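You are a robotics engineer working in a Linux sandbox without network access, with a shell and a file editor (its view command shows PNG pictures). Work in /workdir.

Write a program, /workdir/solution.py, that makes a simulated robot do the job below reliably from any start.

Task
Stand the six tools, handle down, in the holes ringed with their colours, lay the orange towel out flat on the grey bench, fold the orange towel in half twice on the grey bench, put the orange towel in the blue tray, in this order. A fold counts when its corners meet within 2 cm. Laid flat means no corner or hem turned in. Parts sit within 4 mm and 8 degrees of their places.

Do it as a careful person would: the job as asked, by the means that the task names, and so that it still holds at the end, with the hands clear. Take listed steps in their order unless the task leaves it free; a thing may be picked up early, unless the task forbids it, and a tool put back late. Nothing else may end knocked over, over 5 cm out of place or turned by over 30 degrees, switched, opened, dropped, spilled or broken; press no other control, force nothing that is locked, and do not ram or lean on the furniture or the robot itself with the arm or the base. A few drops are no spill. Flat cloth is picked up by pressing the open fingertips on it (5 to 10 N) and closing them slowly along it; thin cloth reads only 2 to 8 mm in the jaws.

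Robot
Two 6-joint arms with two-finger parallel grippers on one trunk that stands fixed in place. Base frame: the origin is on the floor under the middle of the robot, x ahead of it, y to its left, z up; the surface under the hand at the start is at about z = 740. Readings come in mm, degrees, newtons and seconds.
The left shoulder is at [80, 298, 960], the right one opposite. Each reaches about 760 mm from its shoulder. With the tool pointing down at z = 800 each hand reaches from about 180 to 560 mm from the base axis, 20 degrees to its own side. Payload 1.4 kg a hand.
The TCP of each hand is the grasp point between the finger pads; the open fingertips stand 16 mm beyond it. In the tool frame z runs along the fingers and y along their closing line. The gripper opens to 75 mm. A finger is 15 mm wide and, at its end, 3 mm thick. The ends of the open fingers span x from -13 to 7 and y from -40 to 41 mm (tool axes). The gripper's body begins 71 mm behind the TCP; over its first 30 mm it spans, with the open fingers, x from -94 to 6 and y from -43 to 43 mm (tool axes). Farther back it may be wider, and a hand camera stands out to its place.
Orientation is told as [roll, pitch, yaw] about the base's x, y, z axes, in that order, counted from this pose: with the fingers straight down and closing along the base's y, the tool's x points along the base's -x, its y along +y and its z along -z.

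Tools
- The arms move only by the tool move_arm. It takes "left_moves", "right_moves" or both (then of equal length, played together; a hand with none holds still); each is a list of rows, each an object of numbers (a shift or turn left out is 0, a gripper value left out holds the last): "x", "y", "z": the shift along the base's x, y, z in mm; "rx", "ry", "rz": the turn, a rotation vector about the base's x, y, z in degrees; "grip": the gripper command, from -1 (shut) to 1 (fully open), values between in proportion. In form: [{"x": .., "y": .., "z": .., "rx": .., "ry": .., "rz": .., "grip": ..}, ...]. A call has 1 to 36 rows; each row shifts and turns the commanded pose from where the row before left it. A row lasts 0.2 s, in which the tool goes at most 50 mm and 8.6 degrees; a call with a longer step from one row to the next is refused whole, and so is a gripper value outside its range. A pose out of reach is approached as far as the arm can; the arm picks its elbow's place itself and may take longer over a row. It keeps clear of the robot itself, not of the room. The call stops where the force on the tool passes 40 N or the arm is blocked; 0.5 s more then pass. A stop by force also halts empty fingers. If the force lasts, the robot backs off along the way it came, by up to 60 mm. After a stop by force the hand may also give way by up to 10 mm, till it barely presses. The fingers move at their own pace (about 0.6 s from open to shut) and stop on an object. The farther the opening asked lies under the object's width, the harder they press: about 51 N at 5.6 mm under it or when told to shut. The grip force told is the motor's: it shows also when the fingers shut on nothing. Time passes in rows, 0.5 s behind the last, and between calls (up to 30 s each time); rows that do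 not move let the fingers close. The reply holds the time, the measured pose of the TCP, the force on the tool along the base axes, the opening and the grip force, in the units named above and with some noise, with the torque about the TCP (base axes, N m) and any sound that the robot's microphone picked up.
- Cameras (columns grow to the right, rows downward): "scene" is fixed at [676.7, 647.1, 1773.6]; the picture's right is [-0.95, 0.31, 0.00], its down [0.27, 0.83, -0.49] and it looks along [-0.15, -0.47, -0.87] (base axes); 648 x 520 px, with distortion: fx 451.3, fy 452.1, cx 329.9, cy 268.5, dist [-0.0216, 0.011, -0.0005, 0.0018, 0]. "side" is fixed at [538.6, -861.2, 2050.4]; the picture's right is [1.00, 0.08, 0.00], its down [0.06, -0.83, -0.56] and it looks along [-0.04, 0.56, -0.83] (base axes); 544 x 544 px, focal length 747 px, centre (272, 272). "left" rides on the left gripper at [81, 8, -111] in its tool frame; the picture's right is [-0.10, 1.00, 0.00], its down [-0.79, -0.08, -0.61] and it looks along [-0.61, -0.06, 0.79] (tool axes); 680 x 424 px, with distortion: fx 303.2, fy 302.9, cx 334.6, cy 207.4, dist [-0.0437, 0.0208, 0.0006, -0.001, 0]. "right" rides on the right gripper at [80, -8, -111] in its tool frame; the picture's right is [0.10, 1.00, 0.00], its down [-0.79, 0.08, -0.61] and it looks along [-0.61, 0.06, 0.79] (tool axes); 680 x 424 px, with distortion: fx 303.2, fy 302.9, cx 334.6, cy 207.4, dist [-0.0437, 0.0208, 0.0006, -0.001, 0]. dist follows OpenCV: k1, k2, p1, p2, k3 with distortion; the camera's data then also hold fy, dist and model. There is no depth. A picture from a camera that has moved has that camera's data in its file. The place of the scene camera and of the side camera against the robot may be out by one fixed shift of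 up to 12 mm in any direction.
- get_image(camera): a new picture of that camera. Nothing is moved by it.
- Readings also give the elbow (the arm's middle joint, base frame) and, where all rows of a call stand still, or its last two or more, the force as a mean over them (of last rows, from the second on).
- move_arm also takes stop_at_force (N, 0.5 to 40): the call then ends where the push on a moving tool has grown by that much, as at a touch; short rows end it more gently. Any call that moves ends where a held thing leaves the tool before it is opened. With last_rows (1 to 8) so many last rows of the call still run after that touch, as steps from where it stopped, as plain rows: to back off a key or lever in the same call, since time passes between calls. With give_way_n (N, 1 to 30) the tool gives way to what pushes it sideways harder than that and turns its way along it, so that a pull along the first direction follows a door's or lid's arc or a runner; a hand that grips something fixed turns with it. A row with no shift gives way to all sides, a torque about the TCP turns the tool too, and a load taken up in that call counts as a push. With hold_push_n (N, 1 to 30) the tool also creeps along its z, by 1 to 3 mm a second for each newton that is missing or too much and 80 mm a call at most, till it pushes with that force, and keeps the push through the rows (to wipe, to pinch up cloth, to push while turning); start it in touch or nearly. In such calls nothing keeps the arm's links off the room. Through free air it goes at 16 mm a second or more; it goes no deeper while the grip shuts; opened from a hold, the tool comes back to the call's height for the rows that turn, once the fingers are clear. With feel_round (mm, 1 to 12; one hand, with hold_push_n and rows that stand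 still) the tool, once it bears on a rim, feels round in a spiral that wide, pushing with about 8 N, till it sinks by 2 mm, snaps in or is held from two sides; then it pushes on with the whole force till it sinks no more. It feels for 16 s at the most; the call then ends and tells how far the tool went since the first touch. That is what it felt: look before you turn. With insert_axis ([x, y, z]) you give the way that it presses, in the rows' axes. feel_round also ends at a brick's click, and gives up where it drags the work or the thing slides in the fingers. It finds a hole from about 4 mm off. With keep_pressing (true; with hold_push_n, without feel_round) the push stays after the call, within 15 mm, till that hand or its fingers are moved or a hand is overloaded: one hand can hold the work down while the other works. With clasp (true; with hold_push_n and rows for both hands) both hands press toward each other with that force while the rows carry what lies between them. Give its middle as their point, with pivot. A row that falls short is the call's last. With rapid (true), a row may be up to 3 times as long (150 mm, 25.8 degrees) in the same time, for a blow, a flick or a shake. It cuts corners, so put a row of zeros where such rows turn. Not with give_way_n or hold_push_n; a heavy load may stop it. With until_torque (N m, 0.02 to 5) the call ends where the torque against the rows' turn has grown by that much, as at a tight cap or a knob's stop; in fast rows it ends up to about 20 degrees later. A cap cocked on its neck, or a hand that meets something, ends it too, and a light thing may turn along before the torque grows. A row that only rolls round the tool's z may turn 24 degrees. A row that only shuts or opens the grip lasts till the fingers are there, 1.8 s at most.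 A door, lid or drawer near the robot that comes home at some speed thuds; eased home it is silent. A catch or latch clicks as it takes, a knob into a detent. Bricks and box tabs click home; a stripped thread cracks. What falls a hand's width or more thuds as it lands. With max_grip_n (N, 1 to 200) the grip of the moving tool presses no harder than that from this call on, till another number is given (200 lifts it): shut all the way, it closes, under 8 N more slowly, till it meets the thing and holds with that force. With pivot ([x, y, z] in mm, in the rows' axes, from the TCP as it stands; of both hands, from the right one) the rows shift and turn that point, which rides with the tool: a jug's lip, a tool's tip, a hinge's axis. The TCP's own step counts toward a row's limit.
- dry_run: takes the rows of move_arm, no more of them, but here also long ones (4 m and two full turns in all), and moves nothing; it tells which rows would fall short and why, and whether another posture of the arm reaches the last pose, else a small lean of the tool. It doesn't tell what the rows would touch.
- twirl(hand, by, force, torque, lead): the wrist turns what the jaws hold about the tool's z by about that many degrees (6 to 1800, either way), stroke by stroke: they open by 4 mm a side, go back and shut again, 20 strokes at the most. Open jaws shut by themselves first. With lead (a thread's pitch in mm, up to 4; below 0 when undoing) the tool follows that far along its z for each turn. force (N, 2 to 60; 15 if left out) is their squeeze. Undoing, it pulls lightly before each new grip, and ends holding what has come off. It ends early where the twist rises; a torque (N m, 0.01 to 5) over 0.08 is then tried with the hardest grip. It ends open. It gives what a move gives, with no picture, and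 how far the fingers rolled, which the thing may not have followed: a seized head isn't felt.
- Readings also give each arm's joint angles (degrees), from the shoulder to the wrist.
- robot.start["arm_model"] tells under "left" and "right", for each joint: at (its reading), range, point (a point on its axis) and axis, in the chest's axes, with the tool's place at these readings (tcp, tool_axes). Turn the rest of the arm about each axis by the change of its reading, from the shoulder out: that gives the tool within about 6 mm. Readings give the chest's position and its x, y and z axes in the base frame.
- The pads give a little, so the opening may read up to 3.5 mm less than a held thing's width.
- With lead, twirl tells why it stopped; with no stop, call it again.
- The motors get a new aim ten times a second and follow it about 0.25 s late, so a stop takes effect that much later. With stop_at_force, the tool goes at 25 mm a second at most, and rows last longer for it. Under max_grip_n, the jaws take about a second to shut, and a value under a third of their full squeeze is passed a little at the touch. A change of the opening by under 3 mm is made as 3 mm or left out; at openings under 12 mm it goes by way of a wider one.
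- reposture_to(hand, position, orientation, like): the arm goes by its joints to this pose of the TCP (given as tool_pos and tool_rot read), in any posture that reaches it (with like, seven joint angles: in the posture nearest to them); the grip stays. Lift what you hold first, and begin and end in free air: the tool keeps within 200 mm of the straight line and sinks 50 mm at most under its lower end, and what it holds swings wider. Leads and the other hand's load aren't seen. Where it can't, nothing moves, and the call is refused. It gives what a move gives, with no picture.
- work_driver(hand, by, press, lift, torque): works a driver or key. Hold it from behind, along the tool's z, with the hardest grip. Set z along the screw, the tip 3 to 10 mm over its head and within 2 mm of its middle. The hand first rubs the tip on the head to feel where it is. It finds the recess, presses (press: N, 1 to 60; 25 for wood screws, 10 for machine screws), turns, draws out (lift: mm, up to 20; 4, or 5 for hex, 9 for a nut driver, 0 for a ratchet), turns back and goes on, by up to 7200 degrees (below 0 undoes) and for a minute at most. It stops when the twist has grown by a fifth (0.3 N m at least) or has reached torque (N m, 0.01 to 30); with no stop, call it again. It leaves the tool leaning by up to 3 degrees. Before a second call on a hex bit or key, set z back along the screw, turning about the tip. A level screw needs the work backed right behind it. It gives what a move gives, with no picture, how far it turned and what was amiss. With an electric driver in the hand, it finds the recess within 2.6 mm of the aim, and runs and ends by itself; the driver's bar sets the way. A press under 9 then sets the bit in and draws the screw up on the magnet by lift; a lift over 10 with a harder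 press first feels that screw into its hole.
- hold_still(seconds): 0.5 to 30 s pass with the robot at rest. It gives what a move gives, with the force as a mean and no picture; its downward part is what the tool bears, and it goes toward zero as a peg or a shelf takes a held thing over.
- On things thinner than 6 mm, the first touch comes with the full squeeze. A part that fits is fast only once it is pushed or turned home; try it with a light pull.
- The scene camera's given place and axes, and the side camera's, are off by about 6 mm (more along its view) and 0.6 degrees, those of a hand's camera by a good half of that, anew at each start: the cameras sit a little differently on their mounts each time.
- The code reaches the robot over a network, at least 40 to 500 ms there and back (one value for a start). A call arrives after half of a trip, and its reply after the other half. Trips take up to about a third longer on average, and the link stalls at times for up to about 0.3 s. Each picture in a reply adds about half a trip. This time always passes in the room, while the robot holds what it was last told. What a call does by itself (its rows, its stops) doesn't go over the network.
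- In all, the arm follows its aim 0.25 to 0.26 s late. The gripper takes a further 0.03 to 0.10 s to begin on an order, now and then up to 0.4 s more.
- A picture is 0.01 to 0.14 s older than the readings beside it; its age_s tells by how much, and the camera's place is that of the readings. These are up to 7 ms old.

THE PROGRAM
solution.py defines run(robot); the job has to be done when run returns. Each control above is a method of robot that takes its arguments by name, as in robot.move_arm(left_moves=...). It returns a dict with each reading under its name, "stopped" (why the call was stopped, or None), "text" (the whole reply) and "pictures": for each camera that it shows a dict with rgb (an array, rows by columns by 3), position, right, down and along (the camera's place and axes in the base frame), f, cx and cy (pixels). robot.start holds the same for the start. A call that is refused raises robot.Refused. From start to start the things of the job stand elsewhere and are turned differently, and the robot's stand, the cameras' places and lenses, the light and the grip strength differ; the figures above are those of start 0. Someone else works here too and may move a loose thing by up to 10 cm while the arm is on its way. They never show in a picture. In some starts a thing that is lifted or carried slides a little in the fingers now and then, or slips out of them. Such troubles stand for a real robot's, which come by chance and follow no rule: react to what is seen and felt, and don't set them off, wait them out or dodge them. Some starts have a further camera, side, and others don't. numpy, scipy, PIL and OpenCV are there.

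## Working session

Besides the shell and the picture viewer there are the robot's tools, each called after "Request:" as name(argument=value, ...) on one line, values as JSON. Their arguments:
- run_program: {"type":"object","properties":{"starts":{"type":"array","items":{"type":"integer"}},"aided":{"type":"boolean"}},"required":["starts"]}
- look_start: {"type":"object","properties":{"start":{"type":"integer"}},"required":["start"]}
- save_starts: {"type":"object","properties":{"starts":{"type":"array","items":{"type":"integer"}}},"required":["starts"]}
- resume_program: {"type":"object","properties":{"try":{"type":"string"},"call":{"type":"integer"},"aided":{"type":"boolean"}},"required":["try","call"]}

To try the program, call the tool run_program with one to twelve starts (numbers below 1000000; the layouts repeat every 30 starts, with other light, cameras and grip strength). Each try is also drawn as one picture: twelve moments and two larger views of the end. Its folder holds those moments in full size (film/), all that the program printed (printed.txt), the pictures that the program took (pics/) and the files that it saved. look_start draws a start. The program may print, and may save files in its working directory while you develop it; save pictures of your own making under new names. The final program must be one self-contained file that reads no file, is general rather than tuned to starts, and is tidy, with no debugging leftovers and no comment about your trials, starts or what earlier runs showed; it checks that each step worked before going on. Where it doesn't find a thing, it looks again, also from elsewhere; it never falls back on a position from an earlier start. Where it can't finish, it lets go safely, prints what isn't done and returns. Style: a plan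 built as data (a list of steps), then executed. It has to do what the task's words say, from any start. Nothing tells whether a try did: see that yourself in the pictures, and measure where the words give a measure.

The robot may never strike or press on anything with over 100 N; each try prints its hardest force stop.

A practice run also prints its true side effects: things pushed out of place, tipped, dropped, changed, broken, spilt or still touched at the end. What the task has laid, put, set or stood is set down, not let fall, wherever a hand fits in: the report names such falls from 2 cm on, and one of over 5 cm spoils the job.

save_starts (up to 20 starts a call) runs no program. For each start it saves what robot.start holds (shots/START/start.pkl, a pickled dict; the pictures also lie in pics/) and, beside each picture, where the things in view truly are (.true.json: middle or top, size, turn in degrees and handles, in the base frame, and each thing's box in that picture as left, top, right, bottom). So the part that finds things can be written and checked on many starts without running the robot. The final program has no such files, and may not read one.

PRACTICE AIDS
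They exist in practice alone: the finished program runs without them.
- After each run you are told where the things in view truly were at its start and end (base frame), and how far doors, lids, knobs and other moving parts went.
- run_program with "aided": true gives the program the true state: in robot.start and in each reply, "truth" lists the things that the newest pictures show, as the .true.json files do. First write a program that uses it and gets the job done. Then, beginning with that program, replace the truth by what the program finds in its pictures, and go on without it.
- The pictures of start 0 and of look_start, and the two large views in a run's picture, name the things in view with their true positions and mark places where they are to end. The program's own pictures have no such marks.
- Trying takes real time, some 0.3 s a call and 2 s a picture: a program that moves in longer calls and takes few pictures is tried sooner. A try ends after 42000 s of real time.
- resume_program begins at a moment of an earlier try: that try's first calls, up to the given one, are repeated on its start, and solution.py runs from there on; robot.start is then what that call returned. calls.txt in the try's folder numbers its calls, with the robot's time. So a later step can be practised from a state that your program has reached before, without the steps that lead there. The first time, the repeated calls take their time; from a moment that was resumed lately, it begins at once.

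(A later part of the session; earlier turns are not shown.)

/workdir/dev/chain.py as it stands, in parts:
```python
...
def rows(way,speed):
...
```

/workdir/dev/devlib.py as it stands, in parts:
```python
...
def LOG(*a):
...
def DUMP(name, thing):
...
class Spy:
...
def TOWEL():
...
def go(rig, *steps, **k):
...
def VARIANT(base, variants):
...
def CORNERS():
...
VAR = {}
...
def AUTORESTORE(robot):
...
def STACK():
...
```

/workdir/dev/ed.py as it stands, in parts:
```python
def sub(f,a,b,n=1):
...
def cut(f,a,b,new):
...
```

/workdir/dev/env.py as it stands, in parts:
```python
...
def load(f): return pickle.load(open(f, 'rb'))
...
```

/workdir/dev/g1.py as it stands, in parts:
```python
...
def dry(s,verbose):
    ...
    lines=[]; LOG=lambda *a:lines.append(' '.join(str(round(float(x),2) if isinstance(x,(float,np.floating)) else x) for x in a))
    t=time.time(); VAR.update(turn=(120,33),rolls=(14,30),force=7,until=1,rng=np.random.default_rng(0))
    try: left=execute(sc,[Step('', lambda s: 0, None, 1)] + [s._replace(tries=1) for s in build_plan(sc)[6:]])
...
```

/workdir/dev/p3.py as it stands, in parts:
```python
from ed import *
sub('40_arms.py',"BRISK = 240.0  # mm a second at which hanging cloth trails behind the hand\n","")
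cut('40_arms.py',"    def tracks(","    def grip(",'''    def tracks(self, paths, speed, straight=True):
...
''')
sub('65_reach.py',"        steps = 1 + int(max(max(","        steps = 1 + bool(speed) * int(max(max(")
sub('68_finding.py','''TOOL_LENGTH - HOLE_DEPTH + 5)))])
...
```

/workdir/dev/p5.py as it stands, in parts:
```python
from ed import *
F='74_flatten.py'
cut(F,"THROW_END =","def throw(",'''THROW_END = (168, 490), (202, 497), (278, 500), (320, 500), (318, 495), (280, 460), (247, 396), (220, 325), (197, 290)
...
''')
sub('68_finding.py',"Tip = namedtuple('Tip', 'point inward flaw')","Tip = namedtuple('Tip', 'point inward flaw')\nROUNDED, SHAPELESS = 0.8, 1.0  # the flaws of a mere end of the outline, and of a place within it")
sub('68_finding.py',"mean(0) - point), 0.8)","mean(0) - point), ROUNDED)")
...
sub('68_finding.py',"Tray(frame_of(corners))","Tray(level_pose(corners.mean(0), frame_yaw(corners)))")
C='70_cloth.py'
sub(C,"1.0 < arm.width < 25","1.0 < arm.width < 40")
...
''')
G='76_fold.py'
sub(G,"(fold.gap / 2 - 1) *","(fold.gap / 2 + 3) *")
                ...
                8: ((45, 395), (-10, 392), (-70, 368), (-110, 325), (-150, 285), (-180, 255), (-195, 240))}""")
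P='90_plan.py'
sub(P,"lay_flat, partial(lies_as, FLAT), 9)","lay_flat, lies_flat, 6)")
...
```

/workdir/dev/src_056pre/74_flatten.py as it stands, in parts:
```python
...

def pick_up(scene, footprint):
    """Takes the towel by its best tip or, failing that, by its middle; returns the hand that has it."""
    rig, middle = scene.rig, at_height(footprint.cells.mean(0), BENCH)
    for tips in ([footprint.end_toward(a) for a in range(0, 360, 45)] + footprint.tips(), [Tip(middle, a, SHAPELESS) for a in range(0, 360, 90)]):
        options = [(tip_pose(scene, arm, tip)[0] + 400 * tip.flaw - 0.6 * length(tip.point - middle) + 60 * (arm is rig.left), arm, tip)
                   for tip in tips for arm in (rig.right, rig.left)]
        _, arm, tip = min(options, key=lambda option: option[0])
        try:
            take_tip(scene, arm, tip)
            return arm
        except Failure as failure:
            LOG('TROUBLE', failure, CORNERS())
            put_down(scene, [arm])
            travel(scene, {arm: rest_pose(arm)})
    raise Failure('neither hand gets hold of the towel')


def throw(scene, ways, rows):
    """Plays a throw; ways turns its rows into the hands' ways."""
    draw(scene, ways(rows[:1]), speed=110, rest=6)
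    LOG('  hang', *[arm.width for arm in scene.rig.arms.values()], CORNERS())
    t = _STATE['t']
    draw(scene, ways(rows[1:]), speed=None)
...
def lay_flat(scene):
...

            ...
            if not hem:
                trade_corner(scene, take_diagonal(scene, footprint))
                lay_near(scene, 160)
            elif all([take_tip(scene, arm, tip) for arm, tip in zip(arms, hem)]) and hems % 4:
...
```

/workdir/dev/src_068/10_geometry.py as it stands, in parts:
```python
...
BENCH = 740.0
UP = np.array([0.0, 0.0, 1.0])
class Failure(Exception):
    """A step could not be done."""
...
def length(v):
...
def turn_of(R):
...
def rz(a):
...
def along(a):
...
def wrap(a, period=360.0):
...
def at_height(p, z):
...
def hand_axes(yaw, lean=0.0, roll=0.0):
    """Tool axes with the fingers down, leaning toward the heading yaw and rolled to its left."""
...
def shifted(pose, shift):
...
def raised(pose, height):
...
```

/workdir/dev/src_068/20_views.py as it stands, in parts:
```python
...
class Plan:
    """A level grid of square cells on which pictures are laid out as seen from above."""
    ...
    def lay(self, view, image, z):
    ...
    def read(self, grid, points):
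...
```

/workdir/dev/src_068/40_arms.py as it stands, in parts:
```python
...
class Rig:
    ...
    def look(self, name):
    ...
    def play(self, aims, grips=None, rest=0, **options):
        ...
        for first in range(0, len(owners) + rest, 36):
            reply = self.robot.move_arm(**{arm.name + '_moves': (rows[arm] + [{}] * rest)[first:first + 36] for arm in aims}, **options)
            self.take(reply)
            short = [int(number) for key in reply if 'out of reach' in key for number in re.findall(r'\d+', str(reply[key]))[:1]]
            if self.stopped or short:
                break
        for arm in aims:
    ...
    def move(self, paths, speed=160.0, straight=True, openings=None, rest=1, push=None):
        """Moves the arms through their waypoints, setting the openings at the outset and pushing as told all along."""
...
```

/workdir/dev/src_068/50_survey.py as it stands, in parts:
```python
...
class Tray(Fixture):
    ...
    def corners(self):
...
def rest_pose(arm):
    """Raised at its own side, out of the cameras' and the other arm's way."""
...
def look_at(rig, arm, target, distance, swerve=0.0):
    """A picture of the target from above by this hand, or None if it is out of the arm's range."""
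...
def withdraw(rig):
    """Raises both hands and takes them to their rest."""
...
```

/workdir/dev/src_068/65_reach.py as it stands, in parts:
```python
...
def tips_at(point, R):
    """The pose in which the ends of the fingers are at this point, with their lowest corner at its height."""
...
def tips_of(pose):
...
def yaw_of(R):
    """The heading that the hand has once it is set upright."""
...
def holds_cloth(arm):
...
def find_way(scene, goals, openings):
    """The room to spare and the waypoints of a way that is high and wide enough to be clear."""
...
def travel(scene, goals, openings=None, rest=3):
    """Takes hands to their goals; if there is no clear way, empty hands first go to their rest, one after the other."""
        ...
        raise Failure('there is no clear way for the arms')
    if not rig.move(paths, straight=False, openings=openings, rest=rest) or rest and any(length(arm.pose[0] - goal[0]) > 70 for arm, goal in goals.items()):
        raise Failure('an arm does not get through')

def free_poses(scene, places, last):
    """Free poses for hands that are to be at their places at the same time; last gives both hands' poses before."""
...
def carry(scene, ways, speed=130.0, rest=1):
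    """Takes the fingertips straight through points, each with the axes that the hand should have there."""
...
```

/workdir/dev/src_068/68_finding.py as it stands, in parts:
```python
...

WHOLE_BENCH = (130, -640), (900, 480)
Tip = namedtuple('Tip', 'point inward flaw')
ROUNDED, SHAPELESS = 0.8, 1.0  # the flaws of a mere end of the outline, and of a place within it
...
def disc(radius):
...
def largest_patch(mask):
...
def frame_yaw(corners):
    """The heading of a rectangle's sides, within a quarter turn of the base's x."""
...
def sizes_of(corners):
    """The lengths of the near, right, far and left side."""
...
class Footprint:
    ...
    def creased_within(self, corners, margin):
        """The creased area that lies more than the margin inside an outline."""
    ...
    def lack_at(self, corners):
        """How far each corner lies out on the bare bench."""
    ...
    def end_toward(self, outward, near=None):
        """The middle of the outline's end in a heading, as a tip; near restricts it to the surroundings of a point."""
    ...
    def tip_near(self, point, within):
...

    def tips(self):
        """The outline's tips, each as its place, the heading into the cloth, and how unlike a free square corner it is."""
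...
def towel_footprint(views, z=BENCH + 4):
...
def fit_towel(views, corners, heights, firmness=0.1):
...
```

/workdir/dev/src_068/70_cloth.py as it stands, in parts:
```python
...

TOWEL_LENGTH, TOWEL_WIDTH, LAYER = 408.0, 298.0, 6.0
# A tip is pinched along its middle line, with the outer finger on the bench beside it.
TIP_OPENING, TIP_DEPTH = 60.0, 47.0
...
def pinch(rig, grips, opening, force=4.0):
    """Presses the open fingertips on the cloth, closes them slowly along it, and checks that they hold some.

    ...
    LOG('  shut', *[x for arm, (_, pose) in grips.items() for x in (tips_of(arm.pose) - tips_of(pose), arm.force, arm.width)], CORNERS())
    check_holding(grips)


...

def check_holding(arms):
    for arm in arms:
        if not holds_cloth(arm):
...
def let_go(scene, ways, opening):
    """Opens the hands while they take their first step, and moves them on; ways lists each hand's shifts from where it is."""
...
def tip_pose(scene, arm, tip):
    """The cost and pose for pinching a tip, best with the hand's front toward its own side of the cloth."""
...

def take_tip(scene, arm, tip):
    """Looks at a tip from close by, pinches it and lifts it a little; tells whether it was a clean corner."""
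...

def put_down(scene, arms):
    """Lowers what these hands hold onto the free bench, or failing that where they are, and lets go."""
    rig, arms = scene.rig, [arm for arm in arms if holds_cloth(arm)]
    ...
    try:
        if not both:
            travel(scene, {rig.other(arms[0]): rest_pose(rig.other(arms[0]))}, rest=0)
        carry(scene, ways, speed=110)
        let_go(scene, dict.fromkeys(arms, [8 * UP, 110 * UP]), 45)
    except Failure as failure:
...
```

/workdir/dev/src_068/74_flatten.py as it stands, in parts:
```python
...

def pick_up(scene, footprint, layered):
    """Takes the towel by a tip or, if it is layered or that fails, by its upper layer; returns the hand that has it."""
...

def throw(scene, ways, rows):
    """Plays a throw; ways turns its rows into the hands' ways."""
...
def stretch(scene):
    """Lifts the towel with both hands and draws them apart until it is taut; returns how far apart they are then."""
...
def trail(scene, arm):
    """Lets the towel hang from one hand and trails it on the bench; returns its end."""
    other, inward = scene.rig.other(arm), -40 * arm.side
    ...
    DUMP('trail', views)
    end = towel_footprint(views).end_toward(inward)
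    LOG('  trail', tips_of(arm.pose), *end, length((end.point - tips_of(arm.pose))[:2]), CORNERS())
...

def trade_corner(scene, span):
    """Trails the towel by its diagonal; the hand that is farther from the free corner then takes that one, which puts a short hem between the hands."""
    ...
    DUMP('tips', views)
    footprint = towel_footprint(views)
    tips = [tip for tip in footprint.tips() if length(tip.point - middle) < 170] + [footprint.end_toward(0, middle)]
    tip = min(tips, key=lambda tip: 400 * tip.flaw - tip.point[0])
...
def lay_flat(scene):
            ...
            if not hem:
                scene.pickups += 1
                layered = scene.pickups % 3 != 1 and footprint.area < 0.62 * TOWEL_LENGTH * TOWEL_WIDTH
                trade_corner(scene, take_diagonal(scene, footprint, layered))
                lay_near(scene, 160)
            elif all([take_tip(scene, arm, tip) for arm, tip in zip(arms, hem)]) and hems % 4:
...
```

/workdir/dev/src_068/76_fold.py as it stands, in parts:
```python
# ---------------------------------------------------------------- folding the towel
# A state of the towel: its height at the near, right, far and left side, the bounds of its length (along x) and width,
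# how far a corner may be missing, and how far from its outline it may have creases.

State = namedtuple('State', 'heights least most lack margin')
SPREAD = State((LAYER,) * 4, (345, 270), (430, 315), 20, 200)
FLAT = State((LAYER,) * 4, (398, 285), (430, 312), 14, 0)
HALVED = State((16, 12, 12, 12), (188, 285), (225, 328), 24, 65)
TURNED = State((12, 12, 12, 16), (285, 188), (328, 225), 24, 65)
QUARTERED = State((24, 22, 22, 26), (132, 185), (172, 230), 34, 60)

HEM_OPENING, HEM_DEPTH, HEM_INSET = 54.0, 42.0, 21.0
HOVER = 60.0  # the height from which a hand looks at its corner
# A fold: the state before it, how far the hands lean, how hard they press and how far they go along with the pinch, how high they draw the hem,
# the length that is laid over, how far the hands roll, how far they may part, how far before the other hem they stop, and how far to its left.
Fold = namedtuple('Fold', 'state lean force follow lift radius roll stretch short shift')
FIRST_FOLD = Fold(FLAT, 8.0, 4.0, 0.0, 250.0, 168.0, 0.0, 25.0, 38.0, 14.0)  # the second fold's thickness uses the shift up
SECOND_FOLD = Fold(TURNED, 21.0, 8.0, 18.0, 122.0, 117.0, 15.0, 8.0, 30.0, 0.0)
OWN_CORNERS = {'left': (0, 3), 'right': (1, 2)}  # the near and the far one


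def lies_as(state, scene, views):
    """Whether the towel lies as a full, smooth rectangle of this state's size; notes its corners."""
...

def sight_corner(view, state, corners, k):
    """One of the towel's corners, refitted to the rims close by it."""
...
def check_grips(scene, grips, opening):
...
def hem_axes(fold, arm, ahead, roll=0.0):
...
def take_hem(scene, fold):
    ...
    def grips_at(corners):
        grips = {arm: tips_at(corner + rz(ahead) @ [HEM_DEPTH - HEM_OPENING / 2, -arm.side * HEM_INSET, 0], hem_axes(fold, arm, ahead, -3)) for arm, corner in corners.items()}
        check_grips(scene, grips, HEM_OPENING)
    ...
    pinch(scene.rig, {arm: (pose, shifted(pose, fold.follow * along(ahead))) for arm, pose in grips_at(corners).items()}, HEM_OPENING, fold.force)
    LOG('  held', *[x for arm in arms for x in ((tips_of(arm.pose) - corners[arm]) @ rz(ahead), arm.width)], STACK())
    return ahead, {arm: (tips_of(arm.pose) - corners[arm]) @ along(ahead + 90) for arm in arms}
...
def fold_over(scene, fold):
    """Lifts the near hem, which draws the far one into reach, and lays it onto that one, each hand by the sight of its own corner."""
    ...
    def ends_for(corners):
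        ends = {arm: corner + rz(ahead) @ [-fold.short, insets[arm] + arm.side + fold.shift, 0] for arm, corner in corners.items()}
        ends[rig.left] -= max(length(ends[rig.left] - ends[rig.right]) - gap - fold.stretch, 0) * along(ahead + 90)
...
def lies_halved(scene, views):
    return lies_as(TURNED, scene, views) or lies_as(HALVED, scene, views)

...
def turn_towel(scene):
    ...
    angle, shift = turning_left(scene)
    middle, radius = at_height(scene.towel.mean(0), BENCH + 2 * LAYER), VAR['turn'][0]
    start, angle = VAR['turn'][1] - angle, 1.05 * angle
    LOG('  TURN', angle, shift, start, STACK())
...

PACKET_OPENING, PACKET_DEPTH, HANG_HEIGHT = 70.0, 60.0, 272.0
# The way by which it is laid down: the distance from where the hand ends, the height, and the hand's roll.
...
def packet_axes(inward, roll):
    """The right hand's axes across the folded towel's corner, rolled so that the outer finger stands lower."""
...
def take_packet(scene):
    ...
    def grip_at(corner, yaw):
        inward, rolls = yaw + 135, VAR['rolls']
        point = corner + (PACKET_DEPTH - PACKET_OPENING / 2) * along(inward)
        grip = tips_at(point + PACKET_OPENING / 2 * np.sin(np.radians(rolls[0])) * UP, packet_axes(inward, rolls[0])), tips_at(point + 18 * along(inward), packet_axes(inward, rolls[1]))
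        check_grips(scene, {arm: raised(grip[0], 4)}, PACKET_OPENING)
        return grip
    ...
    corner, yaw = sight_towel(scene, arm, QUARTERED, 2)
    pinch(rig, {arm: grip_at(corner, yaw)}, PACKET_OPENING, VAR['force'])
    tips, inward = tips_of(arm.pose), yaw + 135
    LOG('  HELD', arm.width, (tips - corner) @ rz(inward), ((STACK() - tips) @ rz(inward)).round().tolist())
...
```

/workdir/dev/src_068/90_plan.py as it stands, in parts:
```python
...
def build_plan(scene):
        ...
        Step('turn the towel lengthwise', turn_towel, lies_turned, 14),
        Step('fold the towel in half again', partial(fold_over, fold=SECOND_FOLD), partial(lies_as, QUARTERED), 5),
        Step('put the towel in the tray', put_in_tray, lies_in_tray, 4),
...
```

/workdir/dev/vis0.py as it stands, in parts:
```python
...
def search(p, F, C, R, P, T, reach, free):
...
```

View /workdir/dev/m.png

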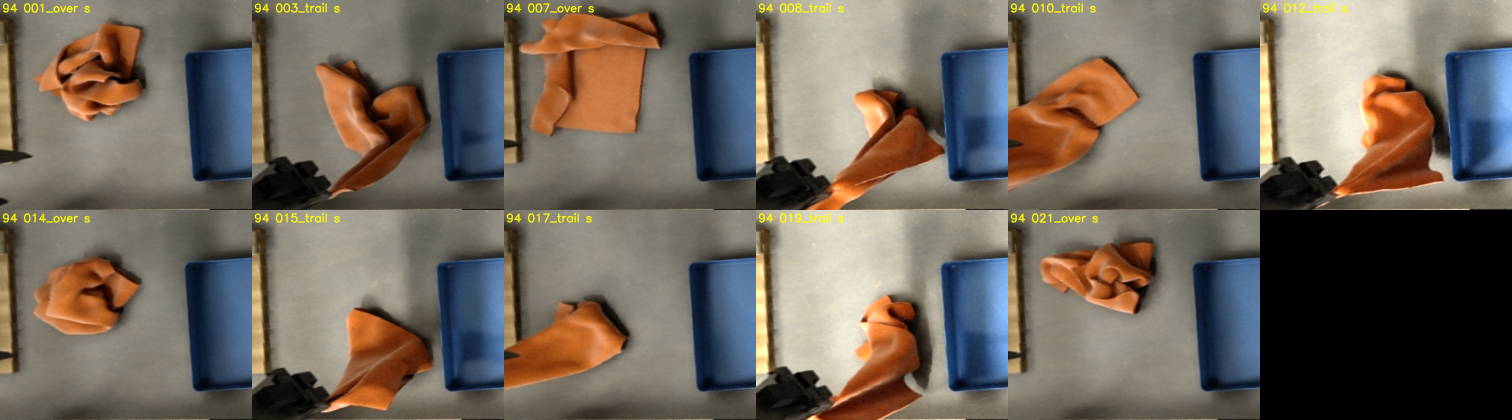

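```bash
cd /workdir/dev; cat > /tmp/e.py <<'E'
from ed import *
# ---- refusals become failures
sub('40_arms.py',"""            reply = self.robot.move_arm(**{arm.name + '_moves': (rows[arm] + [{}] * rest)[first:first + 36] for arm in aims}, **options)
""","""            try:
                reply = self.robot.move_arm(**{arm.name + '_moves': (rows[arm] + [{}] * rest)[first:first + 36] for arm in aims}, **options)
            except self.robot.Refused as refusal:
                raise Failure('a move was refused: %s' % refusal)
""")
# ---- travel goes on when something slips out
cut('65_reach.py',"    if not rig.move(paths, straight=False, openings=openings, rest=rest)","def free_poses","""    arrived = rig.move(paths, straight=False, openings=openings, rest=rest)
    if not arrived and 'held thing left' in rig.stopped:
        arrived = rig.move(find_way(scene, goals, openings)[1], straight=False, openings=openings, rest=rest)
    if not arrived or rest and any(length(arm.pose[0] - goal[0]) > 70 for arm, goal in goals.items()):
        raise Failure('an arm does not get through')


""")
# ---- pinch tells whether it worked
sub('70_cloth.py','''closes them slowly along it, and checks that they hold some.''','''closes them slowly along it, and tells whether they hold some.''')
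sub('70_cloth.py','''    check_holding(grips)
''','''    return all(map(holds_cloth, grips))
''')
cut('70_cloth.py','def take_tip(','def put_down(','''def reach_tip(scene, arm, tip):
    cost, pose = tip_pose(scene, arm, tip)
    if cost > 160:
        raise Failure('the %s hand cannot get at the towel' % arm.name)
    return pose


def sight_tip(scene, arm, tip):
    """Takes the open hand over a tip, and returns the tip as the hand sees it from there."""
    for _ in range(3):
        travel(scene, {arm: raised(reach_tip(scene, arm, tip), 70)}, {arm: TIP_OPENING}, rest=4)
        if tip.flaw == SHAPELESS:
            break
        view = look(scene, arm.name)
        DUMP('tip', [view])
        footprint, sought = towel_footprint([view]), tip
        tip = footprint.tip_near(sought.point, 35) or footprint.end_toward(sought.inward + 180, sought.point)
        LOG('  tip', arm.name, *sought, 'seen', *tip, CORNERS())
        if length(tip.point - sought.point) < 40:
            break
    return tip


def take_tip(scene, arm, tip):
    """Pinches a tip, harder if the first pinch misses, and lifts it a little; tells whether it was a clean corner."""
    for force in (2.5 if tip.flaw == SHAPELESS else 4.0, 8.0):
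        tip = sight_tip(scene, arm, tip)
        pose = reach_tip(scene, arm, tip)
        if length(turn_of(pose[1] @ arm.pose[1].T)) > 25:
            travel(scene, {arm: raised(pose, 70)}, rest=0)
        if pinch(scene.rig, {arm: (pose, shifted(pose, 8 * along(tip.inward)))}, TIP_OPENING, force):
            carry(scene, {arm: [(tips_of(pose) + 45 * UP + 20 * along(tip.inward), pose[1])]})
            if holds_cloth(arm):
                break
        LOG('TROUBLE missed', CORNERS())
    check_holding([arm])
    scene.holds[arm] = hand_axes(90 * arm.side + wrap(yaw_of(pose[1]) - tip.inward + 90, 180))
    return tip.flaw < 0.3 and arm.width < 5.6


''')
sub('70_cloth.py','''        if not both:
            travel(scene, {rig.other(arms[0]): rest_pose(rig.other(arms[0]))}, rest=0)
        carry(scene, ways, speed=110)
''','''        if max(tips_of(arm.pose)[2] for arm in arms) > BENCH + 35:
            if not both:
                travel(scene, {rig.other(arms[0]): rest_pose(rig.other(arms[0]))}, rest=0)
            carry(scene, ways, speed=110)
''')
sub('70_cloth.py','''"""Lowers what these hands hold onto the free bench, or failing that where they are, and lets go."""''','''"""Lets go of the cloth that these hands hold; if it is lifted, it is first lowered onto the free bench or, failing that, where it is."""''')
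# ---- flatten
cut('74_flatten.py','def pick_up(','def throw(','''def pick_up(scene, footprint):
    """Takes the towel by a tip or, if it lies folded or tips have not served, by its upper layer; returns the hand that has it."""
    rig, middle = scene.rig, at_height(footprint.cells.mean(0), BENCH)
    ends = [footprint.end_toward(a) for a in range(0, 360, 45)] + footprint.tips()
    within = [Tip(end.point + 50 * along(end.inward), end.inward, SHAPELESS) for end in ends]
    scene.pickups += 1
    layered = scene.pickups % 4 == 0 or footprint.is_packet()
    for tips in [ends] * (not layered) + [within, [Tip(middle, a, SHAPELESS) for a in range(0, 360, 90)]]:
        options = [(tip_pose(scene, arm, tip)[0] + 400 * tip.flaw - 0.6 * length(tip.point - middle) + 60 * (arm is rig.left)
                    + layered * 0.5 * (tip.point - middle) @ along(135), arm, tip) for tip in tips for arm in (rig.right, rig.left)]
        _, arm, tip = min(options, key=lambda option: option[0])
        try:
            take_tip(scene, arm, tip)
            return arm
        except Failure as failure:
            LOG('TROUBLE', failure, CORNERS())
            put_down(scene, [arm])
            travel(scene, {arm: rest_pose(arm)})
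    raise Failure('neither hand gets hold of the towel')


''')
sub('68_finding.py','''    def tips(self):''','''    def is_packet(self):
        """Whether it is the towel, folded up."""
        box = self.box()
        return box is not None and 0.84 * sizes_of(box)[:2].prod() < self.area < 0.62 * TOWEL_LENGTH * TOWEL_WIDTH

    def tips(self):''')
sub('70_cloth.py','''TOWEL_LENGTH, TOWEL_WIDTH, LAYER = 408.0, 298.0, 6.0
''','')
sub('68_finding.py','''WHOLE_BENCH =''','''TOWEL_LENGTH, TOWEL_WIDTH, LAYER = 408.0, 298.0, 6.0
WHOLE_BENCH =''')
sub('74_flatten.py','''and trails it on the bench; returns its end."""''','''and trails it on the bench; returns its end or, if that hung short, its cleanest tip."""''')
cut('74_flatten.py','''    end = towel_footprint(views).end_toward(inward)''','''def trade_corner''','''    footprint, hand = towel_footprint(views), at_height(tips_of(arm.pose), BENCH)
    tips = [footprint.end_toward(inward)]
    LOG('  trail', tips_of(arm.pose), *tips[0], length(tips[0].point - hand), CORNERS())
    if length(tips[0].point - hand) < 300:
        tips += [tip for tip in footprint.tips() if length(tip.point - hand) > 130 and tip_pose(scene, other, tip)[0] < 120]
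    return min(tips, key=lambda tip: 700 * tip.flaw - length(tip.point - hand))


def take_diagonal(scene, footprint):
    """Takes the towel by a tip, and then by its end, hand over hand, until they hold opposite corners; returns how far apart these are."""
    arm = pick_up(scene, footprint)
    for _ in range(4):
        other = scene.rig.other(arm)
        take_tip(scene, other, trail(scene, arm))
        span = stretch(scene)
        if span > 385:
            return span
        let_go(scene, {arm: [np.array([0, -10 * arm.side, 0]), np.array([0, 50 * arm.side, 50])]}, 50)
        arm = other
    raise Failure('the towel does not hang out')


''')
sub('74_flatten.py','''                scene.pickups += 1
                layered = scene.pickups % 3 != 1 and footprint.area < 0.62 * TOWEL_LENGTH * TOWEL_WIDTH
                trade_corner(scene, take_diagonal(scene, footprint, layered))
''','''                trade_corner(scene, take_diagonal(scene, footprint))
''')
sub('74_flatten.py','''        footprint = towel_footprint(views)
        strokes =''','''        footprint = find_towel(scene, views)
        strokes =''')
sub('74_flatten.py','''def pick_up(''','''def find_towel(scene, views):
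    """The towel's footprint in the views or, failing that, as the hands see it from other places."""
    for xy in ((450, -250), (600, -50), (450, 250), (300, 60), (450, -480), None):
        footprint = towel_footprint(views)
        if footprint.box() is not None:
            return footprint
        if xy:
            arm = scene.rig.left if xy[1] > 0 else scene.rig.right
            withdraw(scene.rig)
            views = [look(scene, arm.name)] if look_at(scene.rig, arm, at_height(xy, BENCH), 430) else []
    raise Failure('it is nowhere to be seen')


def pick_up(''')
# ---- folding
cut('76_fold.py','# A state of the towel','OWN_CORNERS','''# A state of the towel: its height at the near, right, far and left side, the bounds of its length (along x) and width,
# how far a corner may be missing, the area that creases may cover, and the corners at which folded corners have to meet.

State = namedtuple('State', 'heights least most lack creases meeting')
SPREAD = State((LAYER,) * 4, (345, 270), (430, 315), 20, np.inf, ())
FLAT = State((LAYER,) * 4, (398, 285), (430, 312), 14, 400, ())
HALVED = State((16, 12, 12, 12), (188, 275), (225, 328), 24, np.inf, (2, 3))
TURNED = State((12, 12, 12, 16), (275, 188), (328, 225), 24, np.inf, (1, 2))
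QUARTERED = State((24, 22, 22, 26), (132, 185), (172, 230), 34, np.inf, (2,))
CORNERS_MEET = 20.0

HEM_OPENING, HEM_INSET = 54.0, 21.0
HOVER = 60.0  # the height from which a hand looks at its corner
# A fold: the state before it; how far the hands lean and roll for the pinch, how deep and hard they take the hem and how far they go along with it;
# how high they draw the hem, the length that is laid over, how far they roll to lay it down and how far they may part;
# and where each hand ends, ahead and to the left of the place on the far hem that matches its grip.
Fold = namedtuple('Fold', 'state lean tilt depth force follow lift radius roll stretch ends')
# The first fold lays its upper layer a little to the left, which the thickness of the second takes back.
FIRST_FOLD = Fold(FLAT, 8.0, -3.0, 42.0, 4.0, 0.0, 250.0, 168.0, 0.0, 25.0, {'left': (-38, 15, 0), 'right': (-45, 10, 0)})
SECOND_FOLD = Fold(TURNED, 21.0, -3.0, 42.0, 8.0, 18.0, 122.0, 117.0, 15.0, 8.0, {'left': (-30, 1, 0), 'right': (-30, -1, 0)})
''')
cut('76_fold.py','def lies_as(','def sight_corner(','''def corner_gap(view, corner, outward, floor, top):
    """How far the corner of the uppermost layer lies back from the corner of the whole stack; layers end where the shading steps."""
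    plan = Plan(corner[:2] - 110, corner[:2] + 110, 1.0)
    shading = cv2.GaussianBlur(plan.lay(view, np.log(view.rgb[..., 0].astype(np.float32) + 10), top), (0, 0), 1.0)
    even, ends = length(np.dstack(np.gradient(shading))) < 0.02, []
    for z, mask in ((top, even), ((floor + top) / 2, True)):
        mask = mask & (plan.lay(view, view.towel.astype(np.float32), z) > 0.5) & (length(plan.xy - corner[:2]) < 110)
        cells = plan.xy[largest_patch(cv2.morphologyEx(mask.astype(np.uint8), cv2.MORPH_OPEN, disc(4)) > 0)]
        if len(cells) < 1000:
            return np.inf
        out = cells @ along(outward)[:2]
        ends.append(cells[out > out.max() - 2].mean(0))
    step_width = 4.0
    return length(np.maximum(abs((ends[1] - ends[0]) @ rz(outward - 45)[:2, :2]) - step_width, 0))


def lies_as(state, scene, views):
    """Whether the towel lies as a full, smooth rectangle of this state's size; notes its corners."""
    footprint = towel_footprint(views, BENCH + np.mean(state.heights) / 2)
    box = footprint.box()
    if box is None:
        return False
    scene.towel, seen, share = fit_towel(views, box, state.heights, 0.08)
    sizes = sizes_of(scene.towel).reshape(2, 2)[:, ::-1]
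    lack, creased = footprint.lack_at(scene.towel), footprint.creased_within(scene.towel, 0)
    LOG('  slab', scene.towel.astype(int).tolist(), sizes.ravel().round(), share, 'lack', lack, 'creased', creased, CORNERS())
    return (sizes > state.least).all() and (sizes < state.most).all() and share > 0.68 and lack.max() < state.lack and creased < state.creases


def lies_folded(state, scene, views):
    """Whether the towel lies in this state, with its corners meeting."""
    if not lies_as(state, scene, views):
        return False
    seen_by = {name: view for view in views for name in [view.name]}
    gaps = [corner_gap(seen_by['left' if k in OWN_CORNERS['left'] else 'right'], scene.towel[k], frame_yaw(scene.towel) + 135 + 90 * k, BENCH, BENCH + state.heights[2])
            for k in state.meeting]
    LOG('  GAPS', np.array(gaps), STACK())
    return max(gaps) < CORNERS_MEET or VAR.get('lenient')


''')
sub('76_fold.py','''[HEM_DEPTH - HEM_OPENING / 2, -arm.side * HEM_INSET, 0], hem_axes(fold, arm, ahead, -3))''','''[fold.depth - HEM_OPENING / 2, -arm.side * HEM_INSET, 0], hem_axes(fold, arm, ahead, fold.tilt))''')
sub('76_fold.py','''    LOG('  held',''','''    check_holding(arms)
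    LOG('  held',''')
sub('76_fold.py','''rz(ahead) @ [-fold.short, insets[arm] + arm.side + fold.shift, 0] for''','''rz(ahead) @ fold.ends[arm.name] + insets[arm] * along(ahead + 90) for''')
sub('76_fold.py','''    return lies_as(TURNED, scene, views) or lies_as(HALVED, scene, views)''','''    return lies_as(TURNED, scene, views) or lies_folded(HALVED, scene, views)''')
sub('76_fold.py',"""VAR['turn'][0]
    start, angle = VAR['turn'][1] - angle""","""120.0
    start, angle = 33 - angle""")
sub('76_fold.py','PACKET_OPENING, PACKET_DEPTH, HANG_HEIGHT = 70.0, 60.0, 272.0','PACKET_OPENING, PACKET_DEPTH, HANG_HEIGHT = 64.0, 48.0, 272.0')
cut('76_fold.py',"        inward, rolls = yaw + 135, VAR['rolls']","        check_grips(scene, {arm: raised(grip[0], 4)}","""        inward = yaw + 135
        point = corner + rz(inward) @ [PACKET_DEPTH - PACKET_OPENING / 2, 6, 0]
        grip = tips_at(point + PACKET_OPENING / 2 * np.sin(np.radians(14)) * UP, packet_axes(inward, 14)), tips_at(point + 27 * along(inward), packet_axes(inward, 30))
""")
sub('76_fold.py',"""PACKET_OPENING, VAR['force'])
""","""PACKET_OPENING, 9.0)
    check_holding([arm])
""")
sub('90_plan.py',"partial(lies_as, QUARTERED), 5)","partial(lies_folded, QUARTERED), 5)")
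E
PYTHONPATH=. python3 /tmp/e.py; sed -i "s/VAR.update(turn=(120,33),rolls=(14,30),force=7,until=1/VAR.update(until=1/" g1.py; python3 g1.py 0 0 3 2>&1 | tail -5
cat > t12.py <<'E'
def run(robot):
    robot = Spy(robot)
    scene, = AUTORESTORE(robot); rig = scene.rig
    c = TOWEL(); o = c[:, 0].argsort(); B, A = o[:2], o[2:]
    A = A[c[A, 2].argsort()]; B = B[c[B, 0].argsort()]
    VAR['order'] = [A[0], A[1], B[0], B[1]]
    v = VARIANT(74, VARIANTS); LOG('BEFORE', STACK())
    fold_over(scene, SECOND_FOLD._replace(**v))
    DUMP('after', [look(scene, 'right')])
    c = np.asarray(STACK()); LOG('END', 'A2 B2 B1', (c[[1, 3, 2]] - c[0])[:, :2].round().astype(int).tolist(), (c[[0, 1, 3, 2], 2] - 740).astype(int), 'max', cdist(c[:, :2], c[:, :2]).max())
E_ = lambda s: {'left': (-s, 1, 0), 'right': (-s, -1, 0)}
VARIANTS = [dict(follow=27, depth=40, ends=E_(32)),
            dict(follow=35, depth=42, ends=E_(34)),
            dict(follow=27, depth=42, force=14, ends=E_(32)),
            dict(follow=27, depth=42, tilt=-12, ends=E_(32)),
            dict(follow=27, depth=50, ends=E_(38)),
            ]
E
cd ..; dev/build.sh dev/t12.py; grep -n "checkpoint" runs/068_start107/log.txt
```

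```text
0 left [] [] slack (6, 58, 57) room (8, 188) travel (25.81, 151) 40
3 left [] [] slack (6, 71, 41) room (8, 188) travel (-6.34, 100) 38
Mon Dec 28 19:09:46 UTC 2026
16:  58.1 #29 checkpoint surveyed
143: 300.0 #157 checkpoint lay the towel flat
168: 341.0 #182 checkpoint fold the towel in half
185: 373.3 #198 checkpoint turn the towel lengthwise
209: 411.6 #223 checkpoint fold the towel in half again
```

```bash
cd /workdir; cat > dev/u3.py <<'E'
exec(open('/workdir/dev/env.py').read())
import re,json
class S: pass
for run in sys.argv[1:]:
  for d in sorted(glob.glob(f'/workdir/runs/{run}_start*'),key=lambda d:int(d.split('start')[-1])):
    fs=sorted(glob.glob(d+'/d[0-9]*_after.pkl'))
    ls=[l for l in open(d+'/log.txt') if re.search(r'#\d+ (NOT )?DONE',l)]
    for f,l in zip(fs,ls):
        if 'in half' not in l and 'lengthwise' not in l: continue
        C=np.array(json.loads(l.split('| ')[-1])); st=QUARTERED if 'again' in l else TURNED if 'lengthwise' in l else HALVED
        out=[]; LOG=lambda *a: out.append(a)
        ok=lies_folded(st,S(),load(f))
        g=[a[1] for a in out if 'GAPS' in a[0]]
        print(d[-3:],l.split(' open')[0][-12:],ok,g,'true', round(cdist(C[:,:2],C[:,:2]).max()) if st is QUARTERED else ((C[3]-C[2])[:2],(C[1]-C[0])[:2]))
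E
python3 dev/u3.py 068
```

```text
t90 owel in half True [array([12.3,  3.5])] true (array([ 2., 11.]), array([0., 4.]))
t90 l lengthwise True [array([9.8, 2.8])] true (array([ 9., -1.]), array([4., 0.]))
t90 n half again None [array([23.8])] true 21
t92 owel in half True [array([19.8,  3.2])] true (array([12., 19.]), array([-2., 10.]))
t92 l lengthwise True [array([18.5,  3.1])] true (array([ 18., -12.]), array([10.,  1.]))
t92 n half again None [array([20.6])] true 19
t95 owel in half True [array([18.7,  2.9])] true (array([ 9., 16.]), array([-16.,   8.]))
t95 l lengthwise True [array([14.3, 14. ])] true (array([ 16., -10.]), array([ 7., 16.]))
t96 owel in half None [array([27.8,  3.2])] true (array([17., 24.]), array([ 0., 13.]))
t96 l lengthwise None [array([24.9,  2.4])] true (array([ 22., -17.]), array([14., -1.]))
t96 n half again None [array([28.6])] true 26
t97 owel in half None [array([22.5,  2.6])] true (array([16., 21.]), array([ 1., 14.]))
t97 l lengthwise True [array([19. ,  4.9])] true (array([ 19., -14.]), array([14.,  0.]))
t97 n half again None [array([28.3])] true 26
t99 owel in half True [array([16.7,  2.7])] true (array([14., 20.]), array([0., 9.]))
t99 l lengthwise True [array([18.9,  4.7])] true (array([ 20., -12.]), array([10.,  1.]))
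t99 n half again None [array([22.8])] true 22
100 owel in half True [array([16.8,  3.4])] true (array([11., 14.]), array([-2., 12.]))
100 l lengthwise True [array([15.5,  2.9])] true (array([ 14., -13.]), array([11.,  1.]))
100 n half again True [array([17.2])] true 16
104 owel in half None [array([21.8,  2.2])] true (array([ 8., 20.]), array([-2., 14.]))
105 owel in half True [array([16.1,  4. ])] true (array([ 4., 13.]), array([-2.,  6.]))
107 owel in half None [array([22.7,  8.9])] true (array([ 0., 12.]), array([-2.,  7.]))
107 l lengthwise True [array([13.6,  3.3])] true (array([12., -2.]), array([7., 2.]))
107 n half again None [array([39.9])] true 42
109 owel in half True [array([14.8,  2.6])] true (array([ 2., 13.]), array([-1., 10.]))
109 l lengthwise True [array([8. , 3.1])] true (array([13., -3.]), array([10.,  1.]))
109 n half again True [array([15.7])] true 16
```

Request:
resume_program(try="068_start107", call=198, aided=true)

```text
start 107: the program ran to its end; ended at 408 s after 21 calls; force stops 0; side effects: none; picture: runs/074_start107/film.png
truly, at the start (base frame, mm): tool stand middle [497.0, 247.0, 772.0], turned -92.0 degrees; red mop brush middle [212.0, 259.0, 770.0], turned -2.0 degrees; blue ball stylus middle [255.0, 260.0, 770.0], turned -2.0 degrees; yellow sponge stick middle [298.0, 257.0, 770.0], turned -2.0 degrees; green rubber shaper middle [341.0, 259.0, 770.0], turned -2.0 degrees; purple liner brush middle [384.0, 254.0, 770.0], turned -2.0 degrees; black hole punch middle [427.0, 252.0, 770.0], turned -2.0 degrees; orange towel middle [459.0, -77.0, 762.0], its own corners [[385.0, -31.0, 743.0], [453.0, -139.0, 745.0], [578.0, -175.0, 747.0], [444.0, -16.0, 764.0]], 30% lying open; grey bench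 top [480.0, -85.0, 740.0], turned -90.0 degrees; blue tray top [383.0, -399.0, 744.0], turned -102.0 degrees; tool board middle [361.0, 252.0, 754.0], turned -92.0 degrees
truly, at the end (base frame, mm): tool stand middle [497.0, 247.0, 772.0], turned -92.0 degrees; red mop brush middle [212.0, 259.0, 770.0], turned -2.0 degrees; blue ball stylus middle [255.0, 260.0, 770.0], turned -2.0 degrees; yellow sponge stick middle [298.0, 257.0, 770.0], turned -3.0 degrees; green rubber shaper middle [341.0, 259.0, 770.0], turned -2.0 degrees; purple liner brush middle [384.0, 254.0, 770.0], turned -2.0 degrees; black hole punch middle [427.0, 252.0, 770.0], turned -2.0 degrees; orange towel middle [414.0, -50.0, 752.0], its own corners [[483.0, -144.0, 747.0], [519.0, -144.0, 746.0], [455.0, -141.0, 761.0], [477.0, -146.0, 743.0]], 30% lying open; grey bench top [480.0, -85.0, 740.0], turned -90.0 degrees; blue tray top [383.0, -399.0, 744.0], turned -102.0 degrees; tool board middle [361.0, 252.0, 754.0], turned -92.0 degrees; blue tray middle [383.0, -399.0, 755.0], turned -102.0 degrees
```

Request:
resume_program(try="068_start107", call=198, aided=true)

```text
start 107: the program ran to its end; ended at 406 s after 20 calls; force stops 0; side effects: none; picture: runs/075_start107/film.png
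truly, at the start (base frame, mm): tool stand middle [497.0, 247.0, 772.0], turned -92.0 degrees; red mop brush middle [212.0, 259.0, 770.0], turned -2.0 degrees; blue ball stylus middle [255.0, 260.0, 770.0], turned -2.0 degrees; yellow sponge stick middle [298.0, 257.0, 770.0], turned -2.0 degrees; green rubber shaper middle [341.0, 259.0, 770.0], turned -2.0 degrees; purple liner brush middle [384.0, 254.0, 770.0], turned -2.0 degrees; black hole punch middle [427.0, 252.0, 770.0], turned -2.0 degrees; orange towel middle [459.0, -77.0, 762.0], its own corners [[385.0, -31.0, 743.0], [453.0, -139.0, 745.0], [578.0, -175.0, 747.0], [444.0, -16.0, 764.0]], 30% lying open; grey bench top [480.0, -85.0, 740.0], turned -90.0 degrees; blue tray top [383.0, -399.0, 744.0], turned -102.0 degrees; tool board middle [361.0, 252.0, 754.0], turned -92.0 degrees
truly, at the end (base frame, mm): tool stand middle [497.0, 247.0, 772.0], turned -92.0 degrees; red mop brush middle [212.0, 259.0, 770.0], turned -2.0 degrees; blue ball stylus middle [255.0, 260.0, 770.0], turned -2.0 degrees; yellow sponge stick middle [298.0, 257.0, 770.0], turned -3.0 degrees; green rubber shaper middle [341.0, 259.0, 770.0], turned -2.0 degrees; purple liner brush middle [384.0, 254.0, 770.0], turned -2.0 degrees; black hole punch middle [427.0, 252.0, 770.0], turned -2.0 degrees; orange towel middle [412.0, -43.0, 752.0], its own corners [[476.0, -144.0, 747.0], [481.0, -142.0, 778.0], [444.0, -141.0, 766.0], [468.0, -146.0, 743.0]], 28% lying open; grey bench top [480.0, -85.0, 740.0], turned -90.0 degrees; blue tray top [383.0, -399.0, 744.0], turned -102.0 degrees; tool board middle [361.0, 252.0, 754.0], turned -92.0 degrees; blue tray middle [383.0, -399.0, 755.0], turned -102.0 degrees
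```

Request:
resume_program(try="068_start107", call=198, aided=true)

```text
start 107: the program ran to its end; ended at 409 s after 21 calls; force stops 0; side effects: none; picture: runs/076_start107/film.png
truly, at the start (base frame, mm): tool stand middle [497.0, 247.0, 772.0], turned -92.0 degrees; red mop brush middle [212.0, 259.0, 770.0], turned -2.0 degrees; blue ball stylus middle [255.0, 260.0, 770.0], turned -2.0 degrees; yellow sponge stick middle [298.0, 257.0, 770.0], turned -2.0 degrees; green rubber shaper middle [341.0, 259.0, 770.0], turned -2.0 degrees; purple liner brush middle [384.0, 254.0, 770.0], turned -2.0 degrees; black hole punch middle [427.0, 252.0, 770.0], turned -2.0 degrees; orange towel middle [459.0, -77.0, 762.0], its own corners [[385.0, -31.0, 743.0], [453.0, -139.0, 745.0], [578.0, -175.0, 747.0], [444.0, -16.0, 764.0]], 30% lying open; grey bench top [480.0, -85.0, 740.0], turned -90.0 degrees; blue tray top [383.0, -399.0, 744.0], turned -102.0 degrees; tool board middle [361.0, 252.0, 754.0], turned -92.0 degrees
truly, at the end (base frame, mm): tool stand middle [497.0, 247.0, 772.0], turned -92.0 degrees; red mop brush middle [212.0, 259.0, 770.0], turned -2.0 degrees; blue ball stylus middle [255.0, 260.0, 770.0], turned -2.0 degrees; yellow sponge stick middle [298.0, 257.0, 770.0], turned -3.0 degrees; green rubber shaper middle [341.0, 259.0, 770.0], turned -2.0 degrees; purple liner brush middle [384.0, 254.0, 770.0], turned -2.0 degrees; black hole punch middle [427.0, 252.0, 770.0], turned -2.0 degrees; orange towel middle [410.0, -21.0, 752.0], its own corners [[468.0, -128.0, 747.0], [464.0, -129.0, 759.0], [448.0, -123.0, 765.0], [461.0, -129.0, 743.0]], 27% lying open; grey bench top [480.0, -85.0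, 740.0], turned -90.0 degrees; blue tray top [383.0, -399.0, 744.0], turned -102.0 degrees; tool board middle [361.0, 252.0, 754.0], turned -92.0 degrees; blue tray middle [383.0, -399.0, 755.0], turned -102.0 degrees
```

Request:
resume_program(try="068_start107", call=198, aided=true)

```text
start 107: the program ran to its end; ended at 407 s after 20 calls; force stops 0; side effects: none; picture: runs/077_start107/film.png
truly, at the start (base frame, mm): tool stand middle [497.0, 247.0, 772.0], turned -92.0 degrees; red mop brush middle [212.0, 259.0, 770.0], turned -2.0 degrees; blue ball stylus middle [255.0, 260.0, 770.0], turned -2.0 degrees; yellow sponge stick middle [298.0, 257.0, 770.0], turned -2.0 degrees; green rubber shaper middle [341.0, 259.0, 770.0], turned -2.0 degrees; purple liner brush middle [384.0, 254.0, 770.0], turned -2.0 degrees; black hole punch middle [427.0, 252.0, 770.0], turned -2.0 degrees; orange towel middle [459.0, -77.0, 762.0], its own corners [[385.0, -31.0, 743.0], [453.0, -139.0, 745.0], [578.0, -175.0, 747.0], [444.0, -16.0, 764.0]], 30% lying open; grey bench top [480.0, -85.0, 740.0], turned -90.0 degrees; blue tray top [383.0, -399.0, 744.0], turned -102.0 degrees; tool board middle [361.0, 252.0, 754.0], turned -92.0 degrees
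truly, at the end (base frame, mm): tool stand middle [497.0, 247.0, 772.0], turned -92.0 degrees; red mop brush middle [212.0, 259.0, 770.0], turned -2.0 degrees; blue ball stylus middle [255.0, 260.0, 770.0], turned -2.0 degrees; yellow sponge stick middle [298.0, 257.0, 770.0], turned -3.0 degrees; green rubber shaper middle [341.0, 259.0, 770.0], turned -2.0 degrees; purple liner brush middle [384.0, 254.0, 770.0], turned -2.0 degrees; black hole punch middle [427.0, 252.0, 770.0], turned -2.0 degrees; orange towel middle [416.0, -29.0, 753.0], its own corners [[472.0, -136.0, 747.0], [474.0, -131.0, 759.0], [452.0, -126.0, 765.0], [462.0, -137.0, 743.0]], 27% lying open; grey bench top [480.0, -85.0, 740.0], turned -90.0 degrees; blue tray top [383.0, -399.0, 744.0], turned -102.0 degrees; tool board middle [361.0, 252.0, 754.0], turned -92.0 degrees; blue tray middle [383.0, -399.0, 755.0], turned -102.0 degrees
```

Request:
resume_program(try="068_start107", call=198, aided=true)

```text
start 107: the program ran to its end; ended at 408 s after 21 calls; force stops 0; side effects: none; picture: runs/078_start107/film.png
truly, at the start (base frame, mm): tool stand middle [497.0, 247.0, 772.0], turned -92.0 degrees; red mop brush middle [212.0, 259.0, 770.0], turned -2.0 degrees; blue ball stylus middle [255.0, 260.0, 770.0], turned -2.0 degrees; yellow sponge stick middle [298.0, 257.0, 770.0], turned -2.0 degrees; green rubber shaper middle [341.0, 259.0, 770.0], turned -2.0 degrees; purple liner brush middle [384.0, 254.0, 770.0], turned -2.0 degrees; black hole punch middle [427.0, 252.0, 770.0], turned -2.0 degrees; orange towel middle [459.0, -77.0, 762.0], its own corners [[385.0, -31.0, 743.0], [453.0, -139.0, 745.0], [578.0, -175.0, 747.0], [444.0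, -16.0, 764.0]], 30% lying open; grey bench top [480.0, -85.0, 740.0], turned -90.0 degrees; blue tray top [383.0, -399.0, 744.0], turned -102.0 degrees; tool board middle [361.0, 252.0, 754.0], turned -92.0 degrees
truly, at the end (base frame, mm): tool stand middle [497.0, 247.0, 772.0], turned -92.0 degrees; red mop brush middle [212.0, 259.0, 770.0], turned -2.0 degrees; blue ball stylus middle [255.0, 260.0, 770.0], turned -2.0 degrees; yellow sponge stick middle [298.0, 257.0, 770.0], turned -3.0 degrees; green rubber shaper middle [341.0, 259.0, 770.0], turned -2.0 degrees; purple liner brush middle [384.0, 254.0, 770.0], turned -2.0 degrees; black hole punch middle [427.0, 252.0, 770.0], turned -2.0 degrees; orange towel middle [401.0, -45.0, 751.0], its own corners [[466.0, -148.0, 747.0], [469.0, -145.0, 761.0], [456.0, -145.0, 765.0], [458.0, -150.0, 743.0]], 27% lying open; grey bench top [480.0, -85.0, 740.0], turned -90.0 degrees; blue tray top [383.0, -399.0, 744.0], turned -102.0 degrees; tool board middle [361.0, 252.0, 754.0], turned -92.0 degrees; blue tray middle [383.0, -399.0, 755.0], turned -102.0 degrees
```

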